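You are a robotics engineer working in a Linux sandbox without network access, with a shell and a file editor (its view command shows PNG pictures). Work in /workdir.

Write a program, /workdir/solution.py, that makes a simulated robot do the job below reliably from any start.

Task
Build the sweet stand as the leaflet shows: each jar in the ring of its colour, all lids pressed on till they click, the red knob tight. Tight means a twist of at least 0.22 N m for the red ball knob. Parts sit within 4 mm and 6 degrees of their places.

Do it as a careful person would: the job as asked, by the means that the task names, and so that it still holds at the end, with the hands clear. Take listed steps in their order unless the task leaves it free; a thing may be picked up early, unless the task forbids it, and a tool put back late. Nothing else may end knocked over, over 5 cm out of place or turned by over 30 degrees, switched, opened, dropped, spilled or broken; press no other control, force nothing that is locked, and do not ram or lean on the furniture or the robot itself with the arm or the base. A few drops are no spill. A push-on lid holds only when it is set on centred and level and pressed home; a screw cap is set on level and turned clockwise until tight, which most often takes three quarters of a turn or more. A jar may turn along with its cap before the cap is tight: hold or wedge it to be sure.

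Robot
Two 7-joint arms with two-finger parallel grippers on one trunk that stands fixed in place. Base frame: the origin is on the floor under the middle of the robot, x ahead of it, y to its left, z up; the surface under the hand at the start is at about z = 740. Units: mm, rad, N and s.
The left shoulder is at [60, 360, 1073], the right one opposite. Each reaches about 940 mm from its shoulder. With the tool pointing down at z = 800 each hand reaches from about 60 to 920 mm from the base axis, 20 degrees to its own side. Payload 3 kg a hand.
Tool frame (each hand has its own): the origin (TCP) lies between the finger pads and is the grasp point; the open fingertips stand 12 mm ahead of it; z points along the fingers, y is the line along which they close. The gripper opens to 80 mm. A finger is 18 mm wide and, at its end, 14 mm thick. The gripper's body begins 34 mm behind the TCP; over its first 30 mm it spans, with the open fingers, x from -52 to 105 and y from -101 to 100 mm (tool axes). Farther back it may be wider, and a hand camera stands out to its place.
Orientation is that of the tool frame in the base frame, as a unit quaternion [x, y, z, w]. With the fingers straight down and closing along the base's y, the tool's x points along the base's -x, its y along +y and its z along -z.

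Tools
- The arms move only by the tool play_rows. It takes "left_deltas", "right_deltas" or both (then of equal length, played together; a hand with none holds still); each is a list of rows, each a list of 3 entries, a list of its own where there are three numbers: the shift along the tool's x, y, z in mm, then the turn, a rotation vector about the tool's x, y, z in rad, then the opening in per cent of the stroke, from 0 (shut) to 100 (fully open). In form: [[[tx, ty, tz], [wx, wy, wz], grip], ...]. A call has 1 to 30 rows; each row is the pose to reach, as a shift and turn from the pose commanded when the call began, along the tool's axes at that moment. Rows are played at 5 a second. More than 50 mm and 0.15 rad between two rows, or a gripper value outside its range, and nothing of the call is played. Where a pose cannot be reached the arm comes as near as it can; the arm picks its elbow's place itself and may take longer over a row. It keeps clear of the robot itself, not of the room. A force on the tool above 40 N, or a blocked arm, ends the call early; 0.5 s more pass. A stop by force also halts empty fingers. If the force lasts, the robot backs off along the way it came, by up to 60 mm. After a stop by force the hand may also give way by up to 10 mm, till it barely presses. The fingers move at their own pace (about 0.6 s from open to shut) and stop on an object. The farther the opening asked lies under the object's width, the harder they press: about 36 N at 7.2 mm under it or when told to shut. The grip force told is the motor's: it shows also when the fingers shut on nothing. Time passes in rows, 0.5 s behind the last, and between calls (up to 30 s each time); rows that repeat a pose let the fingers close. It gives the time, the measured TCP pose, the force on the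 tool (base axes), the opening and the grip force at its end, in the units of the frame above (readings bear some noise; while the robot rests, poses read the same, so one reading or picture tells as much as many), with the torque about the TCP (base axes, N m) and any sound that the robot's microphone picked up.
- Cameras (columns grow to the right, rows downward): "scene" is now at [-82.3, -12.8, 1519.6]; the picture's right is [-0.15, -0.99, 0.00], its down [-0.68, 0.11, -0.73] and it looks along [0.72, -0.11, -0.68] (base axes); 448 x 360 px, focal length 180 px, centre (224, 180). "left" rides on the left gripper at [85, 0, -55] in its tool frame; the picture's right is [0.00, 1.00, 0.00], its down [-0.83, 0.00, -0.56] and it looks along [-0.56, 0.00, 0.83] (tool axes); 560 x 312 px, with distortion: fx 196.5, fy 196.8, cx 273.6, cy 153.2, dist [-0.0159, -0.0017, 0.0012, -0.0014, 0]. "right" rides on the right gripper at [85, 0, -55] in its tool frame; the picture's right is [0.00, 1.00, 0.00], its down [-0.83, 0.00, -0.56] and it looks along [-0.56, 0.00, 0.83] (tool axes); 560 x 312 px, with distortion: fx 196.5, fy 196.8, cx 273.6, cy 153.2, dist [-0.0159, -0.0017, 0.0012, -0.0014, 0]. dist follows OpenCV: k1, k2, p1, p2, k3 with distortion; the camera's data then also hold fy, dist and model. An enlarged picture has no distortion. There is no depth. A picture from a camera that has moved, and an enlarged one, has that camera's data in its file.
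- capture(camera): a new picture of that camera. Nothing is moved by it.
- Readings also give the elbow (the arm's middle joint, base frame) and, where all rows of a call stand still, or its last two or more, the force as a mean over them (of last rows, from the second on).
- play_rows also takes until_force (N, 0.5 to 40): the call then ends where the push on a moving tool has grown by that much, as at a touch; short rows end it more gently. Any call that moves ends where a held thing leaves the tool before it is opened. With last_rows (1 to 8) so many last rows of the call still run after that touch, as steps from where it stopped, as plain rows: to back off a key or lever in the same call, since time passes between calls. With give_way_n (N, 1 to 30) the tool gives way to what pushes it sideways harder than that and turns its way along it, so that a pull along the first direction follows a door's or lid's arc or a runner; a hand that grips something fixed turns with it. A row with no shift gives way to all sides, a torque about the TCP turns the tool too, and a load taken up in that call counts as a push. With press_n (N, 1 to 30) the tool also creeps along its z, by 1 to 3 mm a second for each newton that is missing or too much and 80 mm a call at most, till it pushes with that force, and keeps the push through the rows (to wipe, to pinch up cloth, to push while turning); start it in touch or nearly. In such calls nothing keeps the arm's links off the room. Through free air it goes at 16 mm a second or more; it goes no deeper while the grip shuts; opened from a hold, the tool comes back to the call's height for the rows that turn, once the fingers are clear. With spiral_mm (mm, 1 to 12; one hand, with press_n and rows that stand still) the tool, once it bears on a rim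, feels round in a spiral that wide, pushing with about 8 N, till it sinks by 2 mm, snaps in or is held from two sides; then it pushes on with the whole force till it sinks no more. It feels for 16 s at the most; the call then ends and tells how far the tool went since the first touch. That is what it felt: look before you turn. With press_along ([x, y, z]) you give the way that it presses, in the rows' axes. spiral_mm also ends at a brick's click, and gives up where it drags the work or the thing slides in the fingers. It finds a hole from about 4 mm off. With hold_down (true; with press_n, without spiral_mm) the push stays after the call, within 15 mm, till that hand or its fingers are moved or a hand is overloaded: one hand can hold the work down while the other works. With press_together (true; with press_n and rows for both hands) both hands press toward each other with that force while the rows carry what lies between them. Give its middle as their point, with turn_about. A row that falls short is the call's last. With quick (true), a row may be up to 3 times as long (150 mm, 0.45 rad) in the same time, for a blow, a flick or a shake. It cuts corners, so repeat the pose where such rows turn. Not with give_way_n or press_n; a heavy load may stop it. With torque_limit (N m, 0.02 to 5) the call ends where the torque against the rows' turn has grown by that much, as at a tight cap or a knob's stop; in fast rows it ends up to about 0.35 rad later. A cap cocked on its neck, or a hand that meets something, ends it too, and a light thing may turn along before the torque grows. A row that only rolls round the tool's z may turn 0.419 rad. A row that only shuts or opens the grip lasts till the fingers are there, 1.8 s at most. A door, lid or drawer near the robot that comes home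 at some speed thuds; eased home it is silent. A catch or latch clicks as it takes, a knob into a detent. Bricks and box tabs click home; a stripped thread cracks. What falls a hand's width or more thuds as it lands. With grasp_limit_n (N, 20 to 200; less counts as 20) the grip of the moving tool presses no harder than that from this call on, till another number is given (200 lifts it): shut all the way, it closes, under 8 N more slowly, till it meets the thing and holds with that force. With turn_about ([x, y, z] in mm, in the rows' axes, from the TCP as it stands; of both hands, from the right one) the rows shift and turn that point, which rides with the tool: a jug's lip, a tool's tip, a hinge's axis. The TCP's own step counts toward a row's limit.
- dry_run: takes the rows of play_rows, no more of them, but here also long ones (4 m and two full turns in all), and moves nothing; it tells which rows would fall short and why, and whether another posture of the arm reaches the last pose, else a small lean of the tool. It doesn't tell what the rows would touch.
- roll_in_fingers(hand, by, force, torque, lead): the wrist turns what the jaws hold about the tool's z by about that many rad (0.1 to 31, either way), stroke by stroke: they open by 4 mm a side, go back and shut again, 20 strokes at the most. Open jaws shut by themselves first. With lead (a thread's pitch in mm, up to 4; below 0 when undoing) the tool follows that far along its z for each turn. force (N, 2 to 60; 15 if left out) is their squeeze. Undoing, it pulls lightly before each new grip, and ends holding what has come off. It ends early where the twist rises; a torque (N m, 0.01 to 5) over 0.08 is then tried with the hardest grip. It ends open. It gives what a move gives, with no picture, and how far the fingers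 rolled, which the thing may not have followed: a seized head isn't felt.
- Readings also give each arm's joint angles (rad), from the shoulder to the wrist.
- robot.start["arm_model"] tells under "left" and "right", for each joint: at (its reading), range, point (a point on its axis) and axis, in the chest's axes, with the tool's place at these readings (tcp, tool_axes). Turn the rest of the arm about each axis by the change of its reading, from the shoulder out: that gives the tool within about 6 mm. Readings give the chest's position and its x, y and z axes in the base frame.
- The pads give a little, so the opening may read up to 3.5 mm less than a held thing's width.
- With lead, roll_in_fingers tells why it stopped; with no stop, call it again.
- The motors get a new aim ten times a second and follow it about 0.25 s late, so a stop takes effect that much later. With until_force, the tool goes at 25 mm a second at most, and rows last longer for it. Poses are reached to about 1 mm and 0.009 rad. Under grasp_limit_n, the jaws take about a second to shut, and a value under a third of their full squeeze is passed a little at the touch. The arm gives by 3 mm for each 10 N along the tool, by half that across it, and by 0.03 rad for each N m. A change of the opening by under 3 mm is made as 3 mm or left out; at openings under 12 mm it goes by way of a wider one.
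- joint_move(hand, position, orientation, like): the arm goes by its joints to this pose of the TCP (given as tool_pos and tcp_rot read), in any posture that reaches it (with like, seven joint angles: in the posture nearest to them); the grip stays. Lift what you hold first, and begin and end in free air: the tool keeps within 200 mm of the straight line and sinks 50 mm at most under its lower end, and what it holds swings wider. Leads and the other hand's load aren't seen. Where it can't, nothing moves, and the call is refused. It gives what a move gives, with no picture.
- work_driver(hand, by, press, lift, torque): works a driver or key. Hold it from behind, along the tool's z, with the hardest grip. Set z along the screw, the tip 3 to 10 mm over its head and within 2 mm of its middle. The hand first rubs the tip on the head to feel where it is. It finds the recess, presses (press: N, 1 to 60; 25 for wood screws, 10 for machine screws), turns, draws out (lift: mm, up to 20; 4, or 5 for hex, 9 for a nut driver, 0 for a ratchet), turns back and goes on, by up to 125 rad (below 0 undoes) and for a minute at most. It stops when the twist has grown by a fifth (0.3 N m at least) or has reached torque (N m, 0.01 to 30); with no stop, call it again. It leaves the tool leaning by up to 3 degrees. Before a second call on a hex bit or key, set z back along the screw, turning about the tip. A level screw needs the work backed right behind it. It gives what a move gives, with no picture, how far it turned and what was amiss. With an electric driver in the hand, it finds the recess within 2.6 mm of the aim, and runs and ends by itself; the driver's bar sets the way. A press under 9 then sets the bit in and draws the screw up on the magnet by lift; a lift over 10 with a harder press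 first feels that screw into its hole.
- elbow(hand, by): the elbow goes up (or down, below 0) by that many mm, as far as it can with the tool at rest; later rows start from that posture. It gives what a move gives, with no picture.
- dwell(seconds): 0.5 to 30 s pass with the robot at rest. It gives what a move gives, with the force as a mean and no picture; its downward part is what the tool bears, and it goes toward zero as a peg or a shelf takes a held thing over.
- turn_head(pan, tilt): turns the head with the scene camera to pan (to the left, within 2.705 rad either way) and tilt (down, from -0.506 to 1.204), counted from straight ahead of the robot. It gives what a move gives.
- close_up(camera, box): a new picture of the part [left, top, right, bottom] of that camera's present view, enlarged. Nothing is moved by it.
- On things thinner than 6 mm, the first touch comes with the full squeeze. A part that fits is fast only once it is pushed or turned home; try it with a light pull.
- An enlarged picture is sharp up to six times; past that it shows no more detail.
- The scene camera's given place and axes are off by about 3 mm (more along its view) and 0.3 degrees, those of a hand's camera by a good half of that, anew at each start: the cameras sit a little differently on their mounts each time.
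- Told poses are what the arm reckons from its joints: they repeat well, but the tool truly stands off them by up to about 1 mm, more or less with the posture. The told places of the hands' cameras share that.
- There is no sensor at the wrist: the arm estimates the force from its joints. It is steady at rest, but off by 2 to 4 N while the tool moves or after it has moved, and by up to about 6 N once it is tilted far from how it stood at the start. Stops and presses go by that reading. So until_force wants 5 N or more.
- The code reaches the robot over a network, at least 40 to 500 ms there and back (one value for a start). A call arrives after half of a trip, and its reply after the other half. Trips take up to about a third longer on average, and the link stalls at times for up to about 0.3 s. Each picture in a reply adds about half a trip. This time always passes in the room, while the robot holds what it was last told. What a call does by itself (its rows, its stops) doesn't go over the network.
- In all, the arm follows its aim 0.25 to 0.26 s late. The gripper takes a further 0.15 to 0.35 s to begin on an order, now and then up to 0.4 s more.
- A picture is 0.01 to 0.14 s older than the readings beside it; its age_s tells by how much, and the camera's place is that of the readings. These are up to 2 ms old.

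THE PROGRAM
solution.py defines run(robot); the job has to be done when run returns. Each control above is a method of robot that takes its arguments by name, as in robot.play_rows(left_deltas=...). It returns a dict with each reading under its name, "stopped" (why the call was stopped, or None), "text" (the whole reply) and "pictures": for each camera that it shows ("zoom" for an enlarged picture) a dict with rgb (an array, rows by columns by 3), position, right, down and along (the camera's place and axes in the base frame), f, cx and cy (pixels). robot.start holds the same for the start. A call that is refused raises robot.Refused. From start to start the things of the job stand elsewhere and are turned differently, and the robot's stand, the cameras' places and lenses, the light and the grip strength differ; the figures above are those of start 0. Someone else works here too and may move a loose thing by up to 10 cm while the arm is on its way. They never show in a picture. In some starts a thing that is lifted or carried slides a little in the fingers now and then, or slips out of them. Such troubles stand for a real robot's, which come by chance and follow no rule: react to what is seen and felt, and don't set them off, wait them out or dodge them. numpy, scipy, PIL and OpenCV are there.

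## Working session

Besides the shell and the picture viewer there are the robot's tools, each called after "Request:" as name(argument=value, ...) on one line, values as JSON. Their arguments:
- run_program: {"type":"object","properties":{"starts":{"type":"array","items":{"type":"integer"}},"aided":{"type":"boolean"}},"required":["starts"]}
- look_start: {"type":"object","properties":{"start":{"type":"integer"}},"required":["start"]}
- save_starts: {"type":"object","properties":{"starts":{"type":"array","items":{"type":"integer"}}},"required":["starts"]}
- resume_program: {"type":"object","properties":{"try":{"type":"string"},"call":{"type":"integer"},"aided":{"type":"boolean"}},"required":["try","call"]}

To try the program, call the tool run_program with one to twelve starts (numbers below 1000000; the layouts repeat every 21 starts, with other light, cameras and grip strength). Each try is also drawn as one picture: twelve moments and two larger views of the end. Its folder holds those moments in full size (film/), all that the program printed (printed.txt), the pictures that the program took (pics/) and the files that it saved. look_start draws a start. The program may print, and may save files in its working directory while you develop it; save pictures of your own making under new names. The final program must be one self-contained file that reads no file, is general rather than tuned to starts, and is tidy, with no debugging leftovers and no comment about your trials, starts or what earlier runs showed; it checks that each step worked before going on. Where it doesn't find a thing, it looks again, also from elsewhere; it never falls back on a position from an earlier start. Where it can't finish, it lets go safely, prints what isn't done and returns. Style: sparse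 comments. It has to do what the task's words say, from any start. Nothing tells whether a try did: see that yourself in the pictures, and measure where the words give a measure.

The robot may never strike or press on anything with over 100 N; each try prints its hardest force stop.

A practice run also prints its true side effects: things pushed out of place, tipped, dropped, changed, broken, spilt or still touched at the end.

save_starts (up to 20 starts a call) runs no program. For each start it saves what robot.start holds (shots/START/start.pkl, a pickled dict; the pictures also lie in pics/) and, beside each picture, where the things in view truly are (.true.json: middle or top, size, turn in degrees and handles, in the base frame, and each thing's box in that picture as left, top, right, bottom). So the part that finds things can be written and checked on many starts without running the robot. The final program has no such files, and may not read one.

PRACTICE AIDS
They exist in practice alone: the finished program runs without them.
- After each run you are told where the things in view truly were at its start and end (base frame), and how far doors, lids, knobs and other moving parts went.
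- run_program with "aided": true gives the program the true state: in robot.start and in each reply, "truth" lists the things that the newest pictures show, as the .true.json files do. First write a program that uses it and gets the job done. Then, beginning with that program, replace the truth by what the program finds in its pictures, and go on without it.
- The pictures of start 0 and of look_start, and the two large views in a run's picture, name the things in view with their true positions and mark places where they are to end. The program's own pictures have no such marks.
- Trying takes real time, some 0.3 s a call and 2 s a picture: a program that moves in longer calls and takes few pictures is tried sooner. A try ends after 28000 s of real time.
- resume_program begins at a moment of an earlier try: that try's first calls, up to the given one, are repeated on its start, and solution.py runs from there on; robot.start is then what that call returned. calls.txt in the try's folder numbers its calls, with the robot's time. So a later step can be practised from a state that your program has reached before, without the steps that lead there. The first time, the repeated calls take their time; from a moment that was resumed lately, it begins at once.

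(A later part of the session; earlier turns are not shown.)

View /workdir/tmp/m1.png

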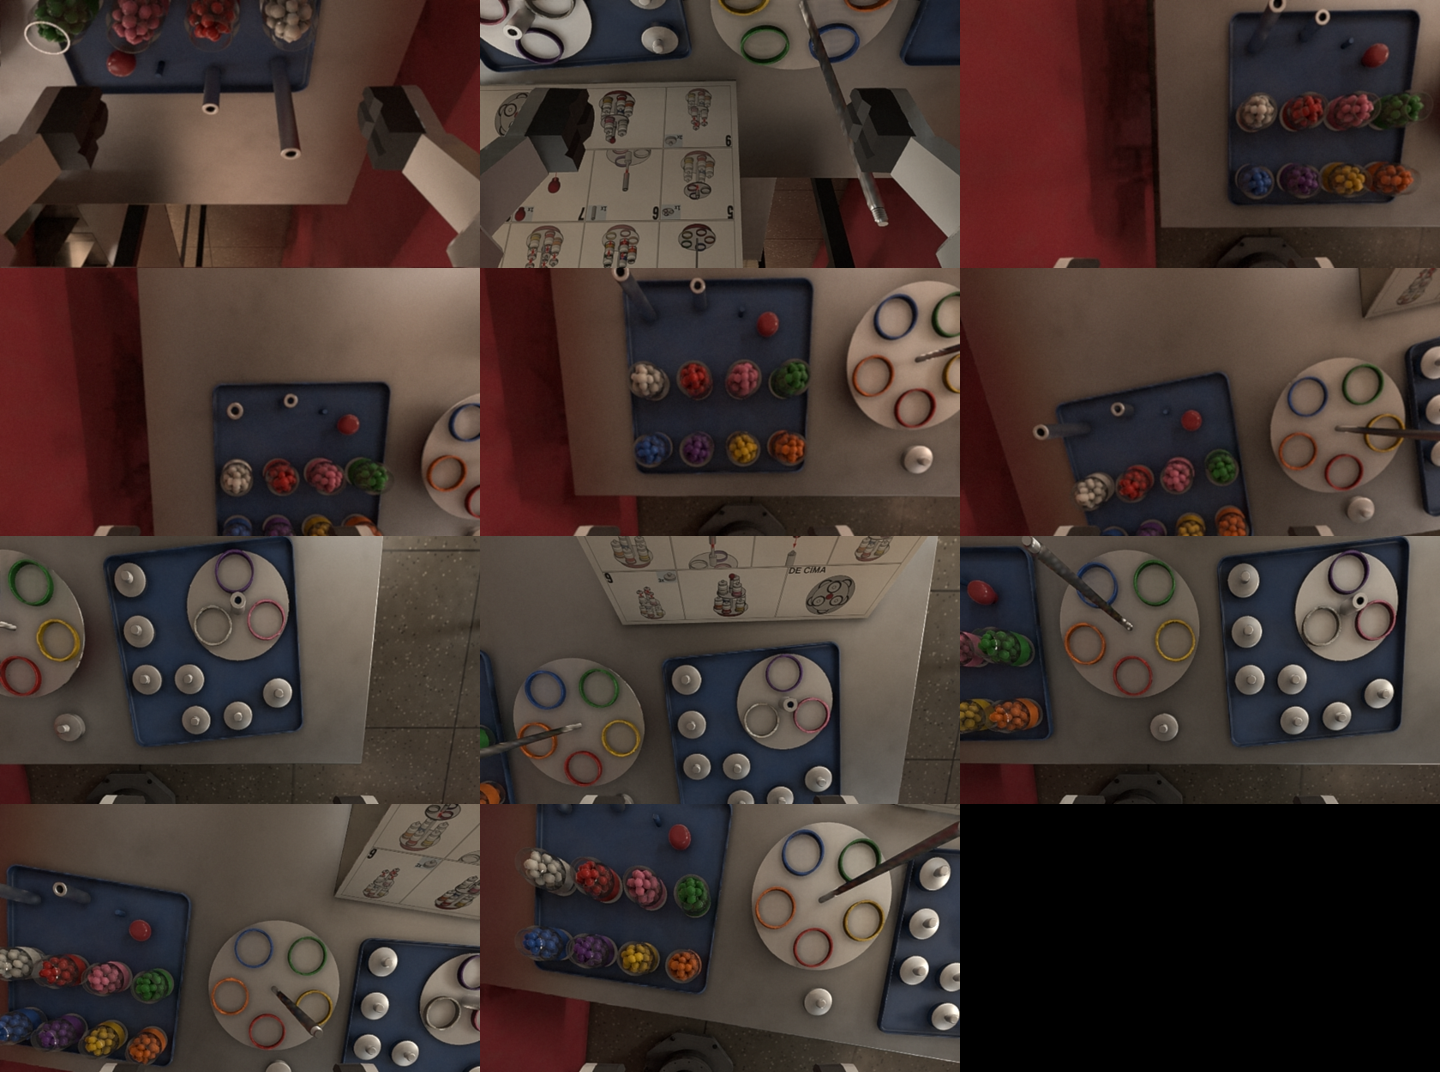

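```bash
cd /workdir; cat tmp/off.py | head -80; ls runs | tr '\n' ' '; ls shots | wc -l; cat src/d_parts.py; sed -n 1,30p src/a_kin.py
```

```text
"""offline scene from a run's first survey"""
exec(open('/workdir/tmp/dev.py').read())
exec(compile(open('/workdir/src/f_job.py').read(),'/workdir/src/f_job.py','exec'))
class Stub:
    class Refused(Exception): pass
    def __init__(s,n): s.start=pickle.load(open(f'/workdir/shots/{n%21%20}/start.pkl','rb'))
def scene(run,first=None):
    r=Run(run); job=Job(Stub(int(run.split('start')[1])))
    ks=[k for k,d in r.pics.items() if 'overview' in d['by']]
    ks=ks[:9] if first is None else [k for k in ks if k>=first][:9]
    job.overview=lambda spread:[View(r.pic(k),r.pics[k]['mount']) for k in ks]
    def park(arm):
        p,R=np.array(PARKING[arm.side]),attitude(0.,0.); arm.q=arm.nearest(p,R,arm.q); arm.p,arm.R=p*1.,R; arm.parked=True
    job.park=park
    for a in job.arms: park(a)
    job.survey()
    return r,job
def advance(job,stage):
    """puts parts on the stand: 1 jars, 2 lids, 3 long, 4 tier, 5 short, 6 knob, 7 upper jars"""
    b=job.base
    def on(p,pos): p.pos,p.on_stand,p.fitted=pos,True,True
    lids=sorted(job.lids,key=lambda l:-norm(l.pos-job.right.kin.shoulder))
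    for c,l in zip(LOWER,lids):
        if stage>=1: on(job.jars[c],b.ring(c))
        if stage>=2: on(l,b.ring(c)+LID_SEAT*UP)
    for s,p in ((3,job.long),(4,job.tier),(5,job.short),(6,job.knob)):
        if stage>=s: on(p,b.pos+STACK[p.kind]*UP); p.R=b.R
    if stage>=7:
        for c in UPPER: on(job.jars[c],job.tier.ring(c))
import json
def rawpic(run,n):
    f=f'/workdir/runs/{run}/pics/{n:03d}_zoom'
    d=json.load(open(f+'.json')); d={k:(np.array(v) if isinstance(v,list) else v) for k,v in d.items()}
    d['rgb']=cv2.imread(f+'.png')[...,::-1].copy(); return d
def scene2(run,ks=None):
    job=Job(Stub(int(run.split('start')[1])))
    ns=sorted(int(f.split('/')[-1].split('_')[0]) for f in glob.glob(f'/workdir/runs/{run}/pics/*zoom.png'))
    m=[mount_from(rawpic(run,n))[0] for n in ns[:2]]
    ks=ks or ns[2:11]
    job.overview=lambda spread:[View(rawpic(run,k),m[i>=4]) for i,k in enumerate(ks)]
    def park(arm):
        p,R=np.array(PARKING[arm.side]),attitude(0.,0.); arm.q=arm.nearest(p,R,arm.q); arm.p,arm.R=p*1.,R; arm.parked=True
    job.park=park
    for a in job.arms: park(a)
    job.survey()
    return job
002_start1 003_start0 004_start0 005_start7 006_start0 007_start0 008_start0 009_start0 010_start1 010_start10 010_start2 010_start4 010_start7 010_start9 011_start0 012_start0 012_start1 012_start2 012_start4 012_start7 012_start9 013_start7 014_start7 015_start7 016_start0 016_start2 016_start4 016_start7 017_start0 018_start0 018_start2 018_start4 018_start7 019_start0 019_start1 019_start3 019_start5 019_start6 019_start8 020_start3 020_start7 021_start7 022_start20 022_start29 022_start36 022_start38 023_start42 023_start43 023_start44 023_start45 023_start46 023_start47 023_start48 023_start49 023_start50 023_start51 023_start52 024_start53 024_start54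 024_start55 024_start56 024_start57 024_start58 024_start59 024_start60 024_start61 024_start62 025_start20 025_start29 025_start38 026_start20 027_start63 027_start67 027_start72 027_start77 028_start67 028_start72 028_start81 028_start83 029_start67 030_start67 031_start64 031_start65 031_start66 031_start68 032_start69 032_start70 032_start71 032_start73 032_start74 032_start75 032_start76 032_start78 033_start73 033_start79 033_start80 033_start82 034_start100 034_start101 034_start102 034_start103 034_start104 034_start105 034_start106 034_start107 034_start108 034_start109 034_start110 034_start111 035_start112 035_start113 035_start114 035_start115 035_start116 035_start117 035_start118 035_start119 035_start120 036_start113 037_start113 038_start113 039_start113 040_start121 040_start122 040_start123 040_start124 040_start125 040_start126 040_start127 040_start128 040_start129 040_start130 040_start131 040_start132 20


class Grasp(NamedTuple):
    height: float  # over the foot
    width: float
    opening: float  # on the way in
    slop: float = 0.067  # how far askew a lying part may be to the jaws
    over: float = 0.0  # the axis of a lying part, so that the fingertips clear a tray's rim

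    def level(self, pitch):
        """Height of the pads; leaning fingers take hold a little higher."""
        return self.height + max(0, 9 * abs(np.sin(pitch)) + 6 * np.cos(pitch) - 7.5)


class Kind(NamedTuple):
    shape: tuple  # cylinders as radius, bottom, top
    grasps: tuple = ()  # the surest first
    pitches: tuple = ()  # how the fingers may lean when the part is fitted
    rise: float = 0  # height over its place from which it comes straight down
    rests: tuple = ()  # tilts at which it may lie after a fall
    rough: tuple = ()  # further grasps for when it lies
    proof: float = 0.52  # share of its outline by which it is known in a search


JAR = Kind(shape=((27, 0, 57), (21.5, 57, 75)), grasps=(Grasp(47, 53.6, 66), Grasp(71.5, 41, 56)),
           pitches=(0, 10, 5, 20, 30, 35), rise=60, proof=0.45,
           rests=(90, 180), rough=(Grasp(43, 53.6, 80, 0.3), Grasp(13, 53.6, 80, 0.3)))
LID = Kind(shape=((25.5, 0, 13), (8, 13, 28)), grasps=(Grasp(20.5, 14.6, 34),), pitches=(0, 10, 5, 20, 30, 35), rise=50,
           rests=(141, 90), rough=(Grasp(5, 50, 66), Grasp(5, 50, 78, 0.3)))
LONG = Kind(shape=((10, 0, 125),), grasps=(Grasp(113, 19.4, 40),), pitches=(55, 60), rise=256,
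            rests=(90,), rough=(Grasp(95, 19.4, 60, 0.5), Grasp(62, 19.4, 60, 0.5)))
SHORT = Kind(shape=((10, 0, 60),), grasps=(Grasp(37, 19.4, 40), Grasp(47, 19.4, 40)), pitches=(0, 10, 20), rise=100,
             rests=(90,), rough=(Grasp(44, 19.4, 60, 0.5),))
TIER = Kind(shape=((86, 0, 13), (12, 0, 40)), grasps=(Grasp(25, 23.7, 42),), pitches=(-45, -50, -40), rise=132)
KNOB = Kind(shape=((16.5, 15, 26), (9, 0, 15), (13, 9, 33)), grasps=(Grasp(16, 32, 50), Grasp(21, 32, 50)),
            pitches=(0,), rise=38, rests=(67, 180), rough=(Grasp(17, 32, 42), Grasp(17, 32, 44, over=4.5)))
BASE = Kind(shape=((112, 0, 44),))
ROD = Kind(shape=((5, 0, 269),))
KNOB_HEAD = ((10, 8.7), (12.3, 9.7), (15, 13), (16.3, 16.5), (16.7, 20.5), (15.9, 25.5), (13.8, 29.7), (10.7, 32.5))
LEANS = np.array([0, 10, 20, 30, 35, 40, -20, -30, -40, -50, -55]) * DEG

PLATE, TIER_PLATE, RING_HEIGHT, LID_SEAT, ROD_TOP = 36, 5, 8, 66, 269
STACK = {LONG: 36, TIER: 161, SHORT: 201, KNOB: 261}
LOWER = {'green': -36, 'yellow': -108, 'red': 180, 'blue': 36, 'orange': 108}
UPPER = {'purple': 0, 'white': 120, 'pink': -120}


class Part:
    def __init__(self, name, kind, colour=None):
        self.name, self.kind, self.colour = name, kind, colour
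        self.radius, self.height = kind.shape[0][0], kind.shape[-1][2]
        self.pos, self.R = None, np.eye(3)
        self.seat = None  # where it was last meant to go
        self.on_stand = False  # rides with the base
        self.fitted = False
        self.astray = False  # has to be looked for round its last place
        self.turned_round = 0
        self.misses = 0

    def cylinders(self):
        if tilt(self.R) > 4 * DEG:
            balls = self.balls()
            centres = self.pos + balls[:, :3] @ self.R.T
            return [(x, y, r + 2, z - r, z + r) for (x, y, z), r in zip(centres, balls[:, 3])]
        x, y, z = self.pos
        return [(x, y, r, z + z0, z + z1) for r, z0, z1 in self.kind.shape]

    def balls(self):
        rows = []
        for r, z0, z1 in self.kind.shape:
            if r < 17:
                rows += [(0, 0, z, r) for z in np.linspace(z0 + 6, z1 - 6, int((z1 - z0) / 8) + 1)]
            else:
                rows += [(*polar(r - 6, a, z), 6.5) for a in np.linspace(0, 360, int(0.6 * r), endpoint=False)
                         for z in np.linspace(z0 + 6, z1 - 6, int((z1 - z0) / 16) + 1)]
        return np.array(rows, float)

    def lies(self):
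        return tilt(self.R) > 30 * DEG

    def middle(self, fit=None):
        pose = fit or self
        return pose.pos + self.height / 2 * pose.R[:, 2]

    def grip_point(self, grasp, height):
        """Where the pads take hold; on a thin part that lies, a little over its axis."""
        return self.pos + height * self.R[:, 2] + self.lies() * max(grasp.over, 12.5 - self.radius) * UP

    def fitting_holds(self):
        """Ways to hold it for fitting, as dislike, grasp and pitch of the fingers against its axis."""
        pitches = np.array(self.kind.pitches) * DEG
        return [(1.5 * rank + (pitch - pitches[0]) ** 2 / 2, grasp, pitch)
                for rank, grasp in enumerate(self.kind.grasps) for pitch in pitches]

    def relay_holds(self, slant):
        """The same for putting it on the table with its axis at a slant."""
        overturned = self.kind is LID and tilt(self.R) > 70 * DEG
        grasps = (() if overturned else self.kind.grasps) + (self.kind.rough if self.lies() else ())
        tilts = (tilt(self.R), -tilt(self.R)) if self.lies() else (0,)
        return [(1.5 * rank + lean ** 2 / 2, grasp, lean + t) for rank, grasp in enumerate(grasps) for lean in LEANS
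                for t in tilts if abs(lean + t - np.sign(t) * slant) < 62 * DEG and self.fits_hand(grasp, lean + t)]

    def fits_hand(self, grasp, pitch):
        centres = grasp.level(pitch) * UP + (HAND_BALLS[:, :3] - PAD) @ attitude(0.0, pitch).T
        return gap_to([(0, 0, *cylinder) for cylinder in self.kind.shape], centres, HAND_BALLS[:, 3]) > 3

    def righted(self):
        """The slant at which it is let go to stand it up. A lid tips upright by itself; others may need two goes."""
        if self.kind is LID and tilt(self.R) > 70 * DEG:
            return 52 * DEG
        return 90 * DEG if tilt(self.R) > 135 * DEG else 0.0

    def next_slants(self):
        """Slants at which it may be put down next: righted, or else as it lies but with its top toward the robot."""
        return [self.righted()] + ([tilt(self.R)] if self.lies() and self.turned_round <= self.misses // 2 else [])

    def lift(self, slant):
        """Height of its foot over the level that it touches at a slant."""
        return max(r * np.sin(slant) - z * np.cos(slant) for r, *ends in self.kind.shape for z in ends)

    def span(self, slant):
        """Radius of the room that it needs at a slant."""
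        return np.hypot(self.radius, self.height / 2 * np.sin(slant))

    def foot_over(self, point, axis):
        """Where its foot is when it touches a level with its middle over a point of it."""
        return point - self.height / 2 * axis * [1, 1, 0] + self.lift(np.arccos(min(axis[2], 1))) * UP

    def reverse(self):
        self.pos, self.R = self.pos + self.height * self.R[:, 2], self.R @ rot_y(np.pi)

    def rests(self, xy, level):
        """Poses in which the part may stand or lie on a level, with its middle over xy."""
        for slant in (0, *self.kind.rests):
            for turn in range(0, 360, 15 if slant % 180 or self.kind is TIER else 360):
                R = rot_z(turn * DEG) @ rot_y(slant * DEG)
                yield self.foot_over(np.r_[xy, level], R[:, 2]), R

    def stands_at(self, seat):
        return norm((self.pos - seat)[:2]) < 3.5 and abs(self.pos[2] - seat[2]) < 3.5 and tilt(self.R) < 4 * DEG

    def ring(self, colour):
        """Middle of the floor of one of this plate's rings."""
        local = polar(76, LOWER[colour], PLATE) if self.kind is BASE else polar(52, UPPER[colour], TIER_PLATE)
        return self.pos + self.R @ local

    def outline(self, eye):
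        top, beside = self.height * UP, eye[2] - self.height / 2 < 0.8 * np.hypot(*eye[:2])
        if self.kind is BASE:
            rows = [arc(eye, PLATE * UP, 111.7, ANY)] + [ring(eye, polar(76, a, PLATE), c) for c, a in LOWER.items()]
        elif self.kind is ROD:
            rows = [arc(eye, top, 2.9, ANY), flanks(eye, 4.7, ROD_TOP - 40, ROD_TOP - 11, ANY)]
        elif self.kind is TIER:
            rows = [ring(eye, polar(52, UPPER[c], TIER_PLATE), c) for c in ('purple', 'pink')]
            rows += [arc(eye, TIER_PLATE * UP, 86, ANY), arc(eye, top, 12, ANY)]
        elif self.kind is JAR:
            mix = ANY if self.colour == 'white' else tone(self.colour)
            rows = [arc(eye, 16.5 * UP, 26.8, mix, 1, out=-UP), arc(eye, 36.4 * UP, 26.8, ANY, 1),
                    flanks(eye, 26.8, 8, 55, ANY), arc(eye, 3.6 * UP, 26.8, ANY, np.sign(eye[2])),
                    arc(eye, 74.6 * UP, 20.6, ANY, np.sign(75 - eye[2]))]
            rows += [flanks(eye, 20.6, 64, 75, ANY)] if beside else []
        elif self.kind is LID and eye[2] < 0:
            rows = [arc(eye, 0 * UP, 25, ANY), arc(eye, 0 * UP, 21.8, ANY), arc(eye, 10.7 * UP, 25.1, ANY, 1),
                    flanks(eye, 25, 0, 11, ANY)]
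        elif self.kind is LID:
            rim = arc(eye, 10.7 * UP, 25.1, ANY, int(eye[2] < 30))
            rows = [rim[~hidden(rim[:, 0], eye, [(0, 0, 8.5, 11, 28)])], arc(eye, 0.2 * UP, 25, ANY, 1),
                    flanks(eye, 25, 0, 11, ANY), arc(eye, 27.3 * UP, 7.2, ANY, -1 if eye[2] > 40 else 1)]
        elif self.kind is KNOB:
            head = contour(eye, KNOB_HEAD)
            neck = np.vstack([arc(eye, 0 * UP, 9, ANY, int(eye[2] > 0)), flanks(eye, 9, 0, 8, ANY)])
            rows = [head[~hidden(head[:, 0], eye, [(0, 0, 9, -2, 8)])],
                    neck[~hidden(neck[:, 0], eye, [(0, 0, 16.3, 15, 25), (0, 0, 13, 10, 31)])]]
            rows += [arc(eye, 0 * UP, 4.1, LIGHT, inner=True)] if eye[2] < -50 else []
        else:
            rows = [flanks(eye, 10, 0, self.height, ANY), arc(eye, top, 9.9, ANY, int(eye[2] < top[2] + 15))]
            rows += [arc(eye, top, 5.4, LIGHT, inner=True)] if eye[2] > top[2] + 15 else []
            rows += [arc(eye, 0 * UP, 9.9, ANY, np.sign(eye[2]))] if beside else []
        return np.vstack(rows)

    def turning(self, R):
        """The motion of turning about the vertical, where that shows."""
        return [turn_about(self.height / 2 * R[:, 2], UP)] if self.kind in (BASE, TIER) or tilt(R) > 30 * DEG else []

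    def fit(self, views, span, blockers=()):
        """Its place in these views, within span of where it is thought to be."""
        motions = [X, Y, Z, *self.turning(self.R)]
        fit = match(views, self.outline, self.pos, self.R, motions, (span, span, 3, 4)[:len(motions)], blockers)
        return fit._replace(pos=np.r_[fit.pos[:2], self.pos[2]])

    def fit_resting(self, views, pos, R, span, blockers):
        """Like fit, from any guess and with the height fixed."""
        motions = [X, Y, *self.turning(R)]
        return match(views, self.outline, pos, R, motions, (span, span, 8)[:len(motions)], blockers)

    def fit_freely(self, views, pos, R, blockers):
        """Like fit, with height and tilt left open."""
        fit = match(views, self.outline, pos, R, [X, Y, Z], (4, 4, 6), blockers)
        turns = [turn_about(0.35 * self.height * R[:, 2], axis) for axis in R.T[:3 if self.kind is TIER else 2]]
        fit = match(views, self.outline, fit.pos, fit.R, [X, Y, *turns], [3, 3] + [14] * len(turns), blockers)
        return match(views, self.outline, fit.pos, fit.R, [X, Y, Z, *turns], [3, 3, 4] + [5] * len(turns), blockers)
"""Builds the sweet stand: jars, lids, sleeves, upper tier and knob, in the order of the leaflet."""
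from contextlib import suppress
from functools import cache
from typing import NamedTuple

import cv2
import numpy as np
from scipy.optimize import linear_sum_assignment
from scipy.signal import fftconvolve
from scipy.sparse.csgraph import dijkstra
from scipy.spatial.transform import Rotation

UP = np.array([0.0, 0.0, 1.0])
DEG = np.pi / 180
TABLE = 740.0
WALL_Y = 505.0
TRAY_SIZE = np.array([317.0, 308.0])
PAD, CAMERA = np.array([0.0, 0.0, 6.0]), np.array([85.0, 0.0, -54.5])
YAWS = np.arange(-180, 180, 5) * DEG


def rot_z(a):
    c, s, o = np.cos(a), np.sin(a), np.zeros(np.shape(a))
    return np.moveaxis(np.array([[c, -s, o], [s, c, o], [o, o, o + 1]]), (0, 1), (-2, -1))


def rot_y(a):
    c, s, o = np.cos(a), np.sin(a), np.zeros(np.shape(a))
    return np.moveaxis(np.array([[c, o, s], [o, o + 1, o], [-s, o, c]]), (0, 1), (-2, -1))
```

```bash
cd /workdir; sed -n 163,440p src/f_job.py
```

```text
    def levels(self, part, xy):
        """Heights at which a fallen part may lie about here."""
        under = [other for other in self.known(part) if other.radius > 20 and not other.lies()
                 and norm(xy - other.pos[:2]) < other.radius + 15]
        tops = [other.pos[2] + max(top for r, _, top in other.kind.shape if r > 20) - 4 for other in under]
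        covered = any(norm(xy - other.pos[:2]) < other.radius - 15 for other in under)
        return np.unique(np.round(tops + ([] if covered else [floor_at(xy, self.trays)])))

    def has_room(self, part, middle):
        solid = [cylinder for cylinder in self.cylinders(part) if cylinder[2] > 9]
        twins = [other for other in self.known(part) if other.kind is part.kind]
        return gap_to(solid, middle[None], 0) > -3 and all(norm(middle - twin.middle()) > 14 for twin in twins)

    def hints(self, part, views, levels):
        """Places in these views that look like the part and are not taken, as cell and level, the likeliest first."""
        found = []
        for level in levels:
            top = TopView(views)
            likeness = top.likeness(part, level)
            for plate in {self.base, self.tier} & {*self.known(part)} if part.kind is LID else ():
                for colour in LOWER if plate is self.base else UPPER:
                    top.keep_off(plate.ring(colour), 5)
            for _ in range(20):
                cell = top.claim(likeness, 14, 0.15)
                if cell is None:
                    break
                for z in self.levels(part, cell):
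                    if abs(z - level) < 5 and self.has_room(part, np.r_[cell, z + min(part.radius, part.height / 2)]):
                        found.append((top.at(likeness, cell), cell, z))
        return [entry[1:] for entry in sorted(found, key=lambda entry: -entry[0])]

    def seek(self, part, place):
        """The best fit for the part in close views round a place."""
        near_seat = part.seat is not None and norm((place - part.seat)[:2]) < 60
        middle = np.r_[place[:2], part.seat[2] if near_seat else TABLE] + min(part.height / 2, 40) * UP
        arm, views = self.left if place[1] > 50 else self.right, []
        for azimuth in (180, 70, -70, 130, -130):
            if len(views) < 3:
                with suppress(Trouble):
                    views.append(self.inspect(arm, middle, 230, 75 + part.radius, polar(70, azimuth, 0)))
        blockers = np.array([c for c in self.cylinders(part) if norm(c[:2] - place[:2]) < 150 + c[2]])
        R = rot_z(heading(part.R))
        best, most = Fit(place, R, 0.0), 0
        if len(views) < 2:
            return best
        tiles = [place[:2] + 30 * np.array([i, j]) for i in range(-3, 4) for j in range(-3, 4) if np.hypot(i, j) < 3.1]
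        levels = {level for xy in tiles for level in self.levels(part, xy)}
        rounds = [[(part.seat, R, 6)]] if near_seat else []
        rounds += [[(*pose, 10) for pose in part.rests(*hint)] for hint in self.hints(part, views, levels)[:4]]
        rounds += [[(np.r_[xy, level], R, 16) for xy in tiles for level in self.levels(part, xy)]]
        for guesses in rounds:
            fits = [part.fit_resting(views, *guess, blockers) for guess in guesses]
            fits = [fit for fit in fits if fit.points > 70 and self.has_room(part, part.middle(fit))]
            for rough in sorted(fits, key=lambda fit: -fit.evidence())[:4]:
                fit = part.fit_freely(views, rough.pos, rough.R, blockers)
                if fit.evidence() + rough.evidence() / 2 > most:
                    best, most = fit, fit.evidence() + rough.evidence() / 2
            if best.share > part.kind.proof + 0.1:
                break
        return best

    def places_to_look(self, part):
        if part.pos is not None:
            yield part.middle()
        hints = self.hints(part, self.overviews, (TABLE + 2, TABLE + PLATE + 4))
        on_table = [np.r_[cell, level] for cell, level in hints if cell[0] > self.trays[0].middle[0] - 215]
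        yield from on_table[:3]

    def search(self, part):
        """Looks closely for a part round its last place, then wherever the overview shows something like it."""
        part.astray = False
        for place in self.places_to_look(part):
            fit = self.seek(part, place)
            if fit.share > part.kind.proof:
                part.pos, part.R = fit.pos, fit.R if tilt(fit.R) > 3 * DEG else rot_z(heading(fit.R))
                floor = floor_at(part.pos, self.trays)
                if tilt(part.R) == 0 and part.pos[2] < floor + 8:
                    part.pos[2] = floor
                part.pos[2] = max(part.pos[2], floor + part.lift(tilt(part.R)) - 1)
                offset = part.middle() - self.base.pos
                part.on_stand = offset[2] > PLATE + 6 and norm(offset[:2]) < self.base.radius
                return
        print(f'the {part.name} is not found')
        if not part.fitted:
            part.pos, part.on_stand = None, False


class Handling(Scene):
    """Takes parts, carries them and puts them down."""

    def takes(self, arm, part, *skip):
        """A function of a grasp and a pitch against the part's axis: each yaw's cost and stance for taking the part."""
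        space, axis = self.space(arm, part, *skip), part.R[:, 2] @ rot_z(YAWS)
        skew = np.minimum(abs(axis[:, 1]), 0.99)
        rise = part.kind.rise if part.on_stand else HOVER

        @cache
        def options(grasp, pitch):
            awkward = (skew / (grasp.slop if part.lies() else 0.2)) ** 2
            passes = (grasp.width + 18 * skew) / np.sqrt(1 - skew ** 2) < grasp.opening - 6
            lean = np.where(passes & (awkward < 2.5 + part.misses), np.arctan2(axis[:, 0], axis[:, 2]), np.nan)
            pads = part.grip_point(grasp, grasp.level(pitch))
            costs, stances = arm.approaches(pads, pitch - lean, grasp.opening, rise, space)
            costs += awkward
            return np.where(costs > 2.5 + part.misses, np.inf, costs), stances

        return options

    def puts(self, arm, part, goal, rise, support=None, slant=0.0):
        """The same for putting the part at goal; one that stays lying is to have its top toward the robot."""
        space = self.space(arm, part, support)

        @cache
        def options(grasp, pitch):
            axis = rot_y(np.sign(pitch) * slant)[:, 2]
            pads = goal + rot_z(YAWS) @ (part.foot_over(0 * UP, axis) + grasp.level(pitch) * axis)
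            pads[:, 2] = np.maximum(pads[:, 2], goal[2] + 12.5)
            costs, stances = arm.approaches(pads, pitch - np.sign(pitch) * slant, grasp.width + 10, rise, space)
            if part.lies() and slant == tilt(part.R) and not arm.held:
                costs += np.where(np.sign(pitch) * np.cos(YAWS) < -0.9, 0, np.inf)
            return costs, stances

        return options

    def plan(self, part, holds, takes, puts):
        """The best of these ways to hold the part, or None."""
        best, least = None, np.inf
        turn = round(wrap(heading(self.base.R) - heading(part.R)) / (YAWS[1] - YAWS[0]))
        for dislike, grasp, pitch in holds:
            if least < 0.3 + dislike or np.isinf(takes(grasp, pitch)[0].min()):
                continue
            (take, take_stances), (put, put_stances) = takes(grasp, pitch), puts(grasp, pitch)
            i = take.argmin()
            ways = [norm(stance.posture - take_stances[i].posture) if stance else 0 for stance in put_stances]
            j = (put + 0.05 * np.array(ways)).argmin()
            if part.kind is TIER:
                i = (take + np.roll(put, -turn)).argmin()
                j = (i + turn) % len(YAWS)
            if take[i] + put[j] + dislike < least:
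                least = take[i] + put[j] + dislike
                best = Plan(grasp, grasp.level(pitch), take_stances[i], put_stances[j], least)
        return best

    def come_over(self, arm, stance):
        arm.travel(stance.posture, self.space(arm))
        arm.way_out = arm.p[2]

    def reach_round(self, arm, part, stance, grasp, height):
        """Brings the open fingers round the part at a height over its foot, looking at it on the way."""
        planned, steep = Fit(part.pos, part.R, 1.0), stance.R[2, 0] > -0.7
        self.call_on(arm)
        arm.jaws(grasp.opening)
        if not steep:
            self.locate(part, self.inspect(arm, part.pos + part.height * part.R[:, 2]), 10)
        self.come_over(arm, stance)
        for attempt in range(4):
            before, span = part.pos, 5 if attempt else 10
            view = self.look(arm, [part.pos, part.pos + part.height * part.R[:, 2]], part.radius + span)
            self.locate(part, view, span if steep else 2)
            if norm(part.pos - planned.pos) > 12 or norm(part.R[:, 2] - planned.R[:, 2]) > 8 * DEG:
                raise Trouble(f'the {part.name} has shifted')
            pads, top = part.grip_point(grasp, height), max(cylinder[4] for cylinder in part.cylinders())
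            goal = pads - stance.R @ PAD + arm.p - view.p
            arm.jump(goal + (top + 16 - pads[2]) * UP, stance.R)
            if attempt and norm(part.pos - before) < 2.5:
                break
        arm.slide(goal - arm.p, 4, until_force=9)
        if norm(goal - arm.p) > 3:
            part.astray = True
            raise Trouble(f'the fingers met something at the {part.name}')
        return goal + stance.R @ PAD

    def take(self, arm, part, plan):
        """Takes the part and carries it over its goal."""
        grasp, height, take, put, _ = plan
        pads = self.reach_round(arm, part, take, grasp, height)
        axes = arm.R.T @ part.R
        axes = Rotation.align_vectors([axes[:, 2] * [1, 0, 1]], [axes[:, 2]])[0].as_matrix() @ axes
        foot = arm.R.T @ (pads - arm.p) * [1, 0, 1] + axes @ part.R.T @ (part.pos - part.grip_point(grasp, height))
        arm.jaws(0)
        if abs(arm.opening - grasp.width) > 2.5:
            part.astray = part.on_stand
            raise Trouble(f'the {part.name} is not in the fingers')
        arm.hold(part, foot, axes)
        part.on_stand, arm.heard = False, ''
        arm.back_out()
        self.come_over(arm, put)

    def check_hold(self, arm, view):
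        """Measures how the held part sits in the fingers, in which it may have slid; tells whether it was seen."""
        part, pos, R = arm.held, view.p + view.R @ arm.foot, view.R @ arm.axes
        across, best = view.R[:, 1], None
        swing = turn_about(view.p + view.R @ PAD - pos, across)
        motions = [np.r_[np.cross(across, UP), 0, 0, 0], Z, swing, np.r_[across, 0, 0, 0]]
        motions += [TURN] if part.kind is TIER else []
        for slid in np.arange(0, max(arm.slack(), 1), 4):
            spans = (3, 3, min(2 + slid / 3, 6), 0.7, 2)[:len(motions)]
            fit = match([view], part.outline, pos - slid * UP, R, motions, spans, self.cylinders(part))
            if best is None or fit.share > max(best.share + 0.1, 0.55):
                best = fit
            if best.share > 0.72:
                break
        if best.share > 0.5:
            arm.hold(part, view.R.T @ (best.pos - view.p), view.R.T @ best.R)
            part.pos = best.pos
        return best.share > 0.5

    def levelled(self, arm, R):
        """These tool axes, turned so that the held part stands upright, and the tier in line with the base."""
        lean = np.cross(R @ arm.axes[:, 2], UP) @ R[:, 1]
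        R = R @ rot_y(lean) if 1.2 * DEG < abs(lean) < 30 * DEG else R
        turn = wrap(heading(self.base.R) - heading(R @ arm.axes))
        return rot_z(turn) @ R if arm.held is self.tier and abs(turn) < 12 * DEG else R

    def sink(self, arm, z, step=1.2, force=6):
        """Lowers the held part till its foot is at z or it touches; tells how far above z it is."""
        for _ in range(8):
            drop = arm.foot_pos()[2] - z
            stroke = min(drop, 30 * step)
            if drop < 1 or arm.slide(-stroke * UP, step, until_force=force)['stopped'] or stroke == drop:
                break
        return arm.foot_pos()[2] - z

    def look_at_hold(self, arm):
        foot = arm.foot_pos()
        return self.check_hold(arm, self.look(arm, [foot - 10 * UP, foot + arm.held.height * UP], arm.held.radius + 12))

    def rests_within(self, arm, z, slack):
        """Whether the held part's foot is less than slack over z; it may have slid down to there."""
        if arm.foot_pos()[2] > z + slack:
            self.look_at_hold(arm)
        return arm.foot_pos()[2] <= z + slack

    def line_up(self, R, mark, span, seat, height, depth=0):
        """Brings the held part's foot to a height over seat(), which follows the mark as it is seen."""
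        arm, part = self.right, self.right.held
        for span in (span, 3):
            foot = arm.foot_pos()
            view = self.look(arm, [foot + part.height * UP, foot, seat() - depth * UP], part.radius + span + 8)
            self.check_hold(arm, view)
            if mark:
                self.locate(mark, view, span)
            R = self.levelled(arm, R)
            arm.jump(arm.p + seat() + height * UP - view.p - R @ arm.R.T @ view.R @ arm.foot, R)
        return R

    def enter(self, arm, R, z, slack):
        """Lowers the held part to z; where it catches higher than slack, tries again a little to the side."""
        start = arm.foot_pos()
        for sidestep in SIDESTEPS:
            if sidestep.any():
                arm.slide((start[2] - arm.foot_pos()[2]) * UP)
                arm.jump(start + sidestep - R @ arm.foot, R)
            self.sink(arm, z)
            if self.rests_within(arm, z, slack):
                return
        raise Trouble(f'the {arm.held.name} does not go in')

    def release(self, arm, pos, on_stand=True):
        part = arm.held
        part.pos, part.R, part.on_stand = pos, part.R if part.lies() else rot_z(heading(part.R)), on_stand
        arm.hold(None)
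        arm.jaws(arm.opening + 10)

    def free_spots(self, radius, *skip):
        """Places on and between the trays where a part may stay for a while, the handiest first."""
        left, right = self.trays
        between = Tray((left.middle + right.middle) / 2, 0.0)
        others = np.array(self.cylinders(*skip) + [*self.obstacles.values()])
        spots = []
        for xy in TopView.CELLS[::10, ::10].reshape(-1, 2):
            depths = np.array([tray.depth(xy) for tray in (left, right, between)])
            room = min(*abs(depths[:2]) + 10, depths.max() + 10, *norm(others[:, :2] - xy) - others[:, 2])
            if room > radius + 22:
                spots.append((norm(xy - (600, -40)) - 3 * min(room - radius, 60), np.r_[xy, floor_at(xy, self.trays)]))
        chosen = []
        for _, spot in sorted(spots, key=lambda entry: entry[0]):
```

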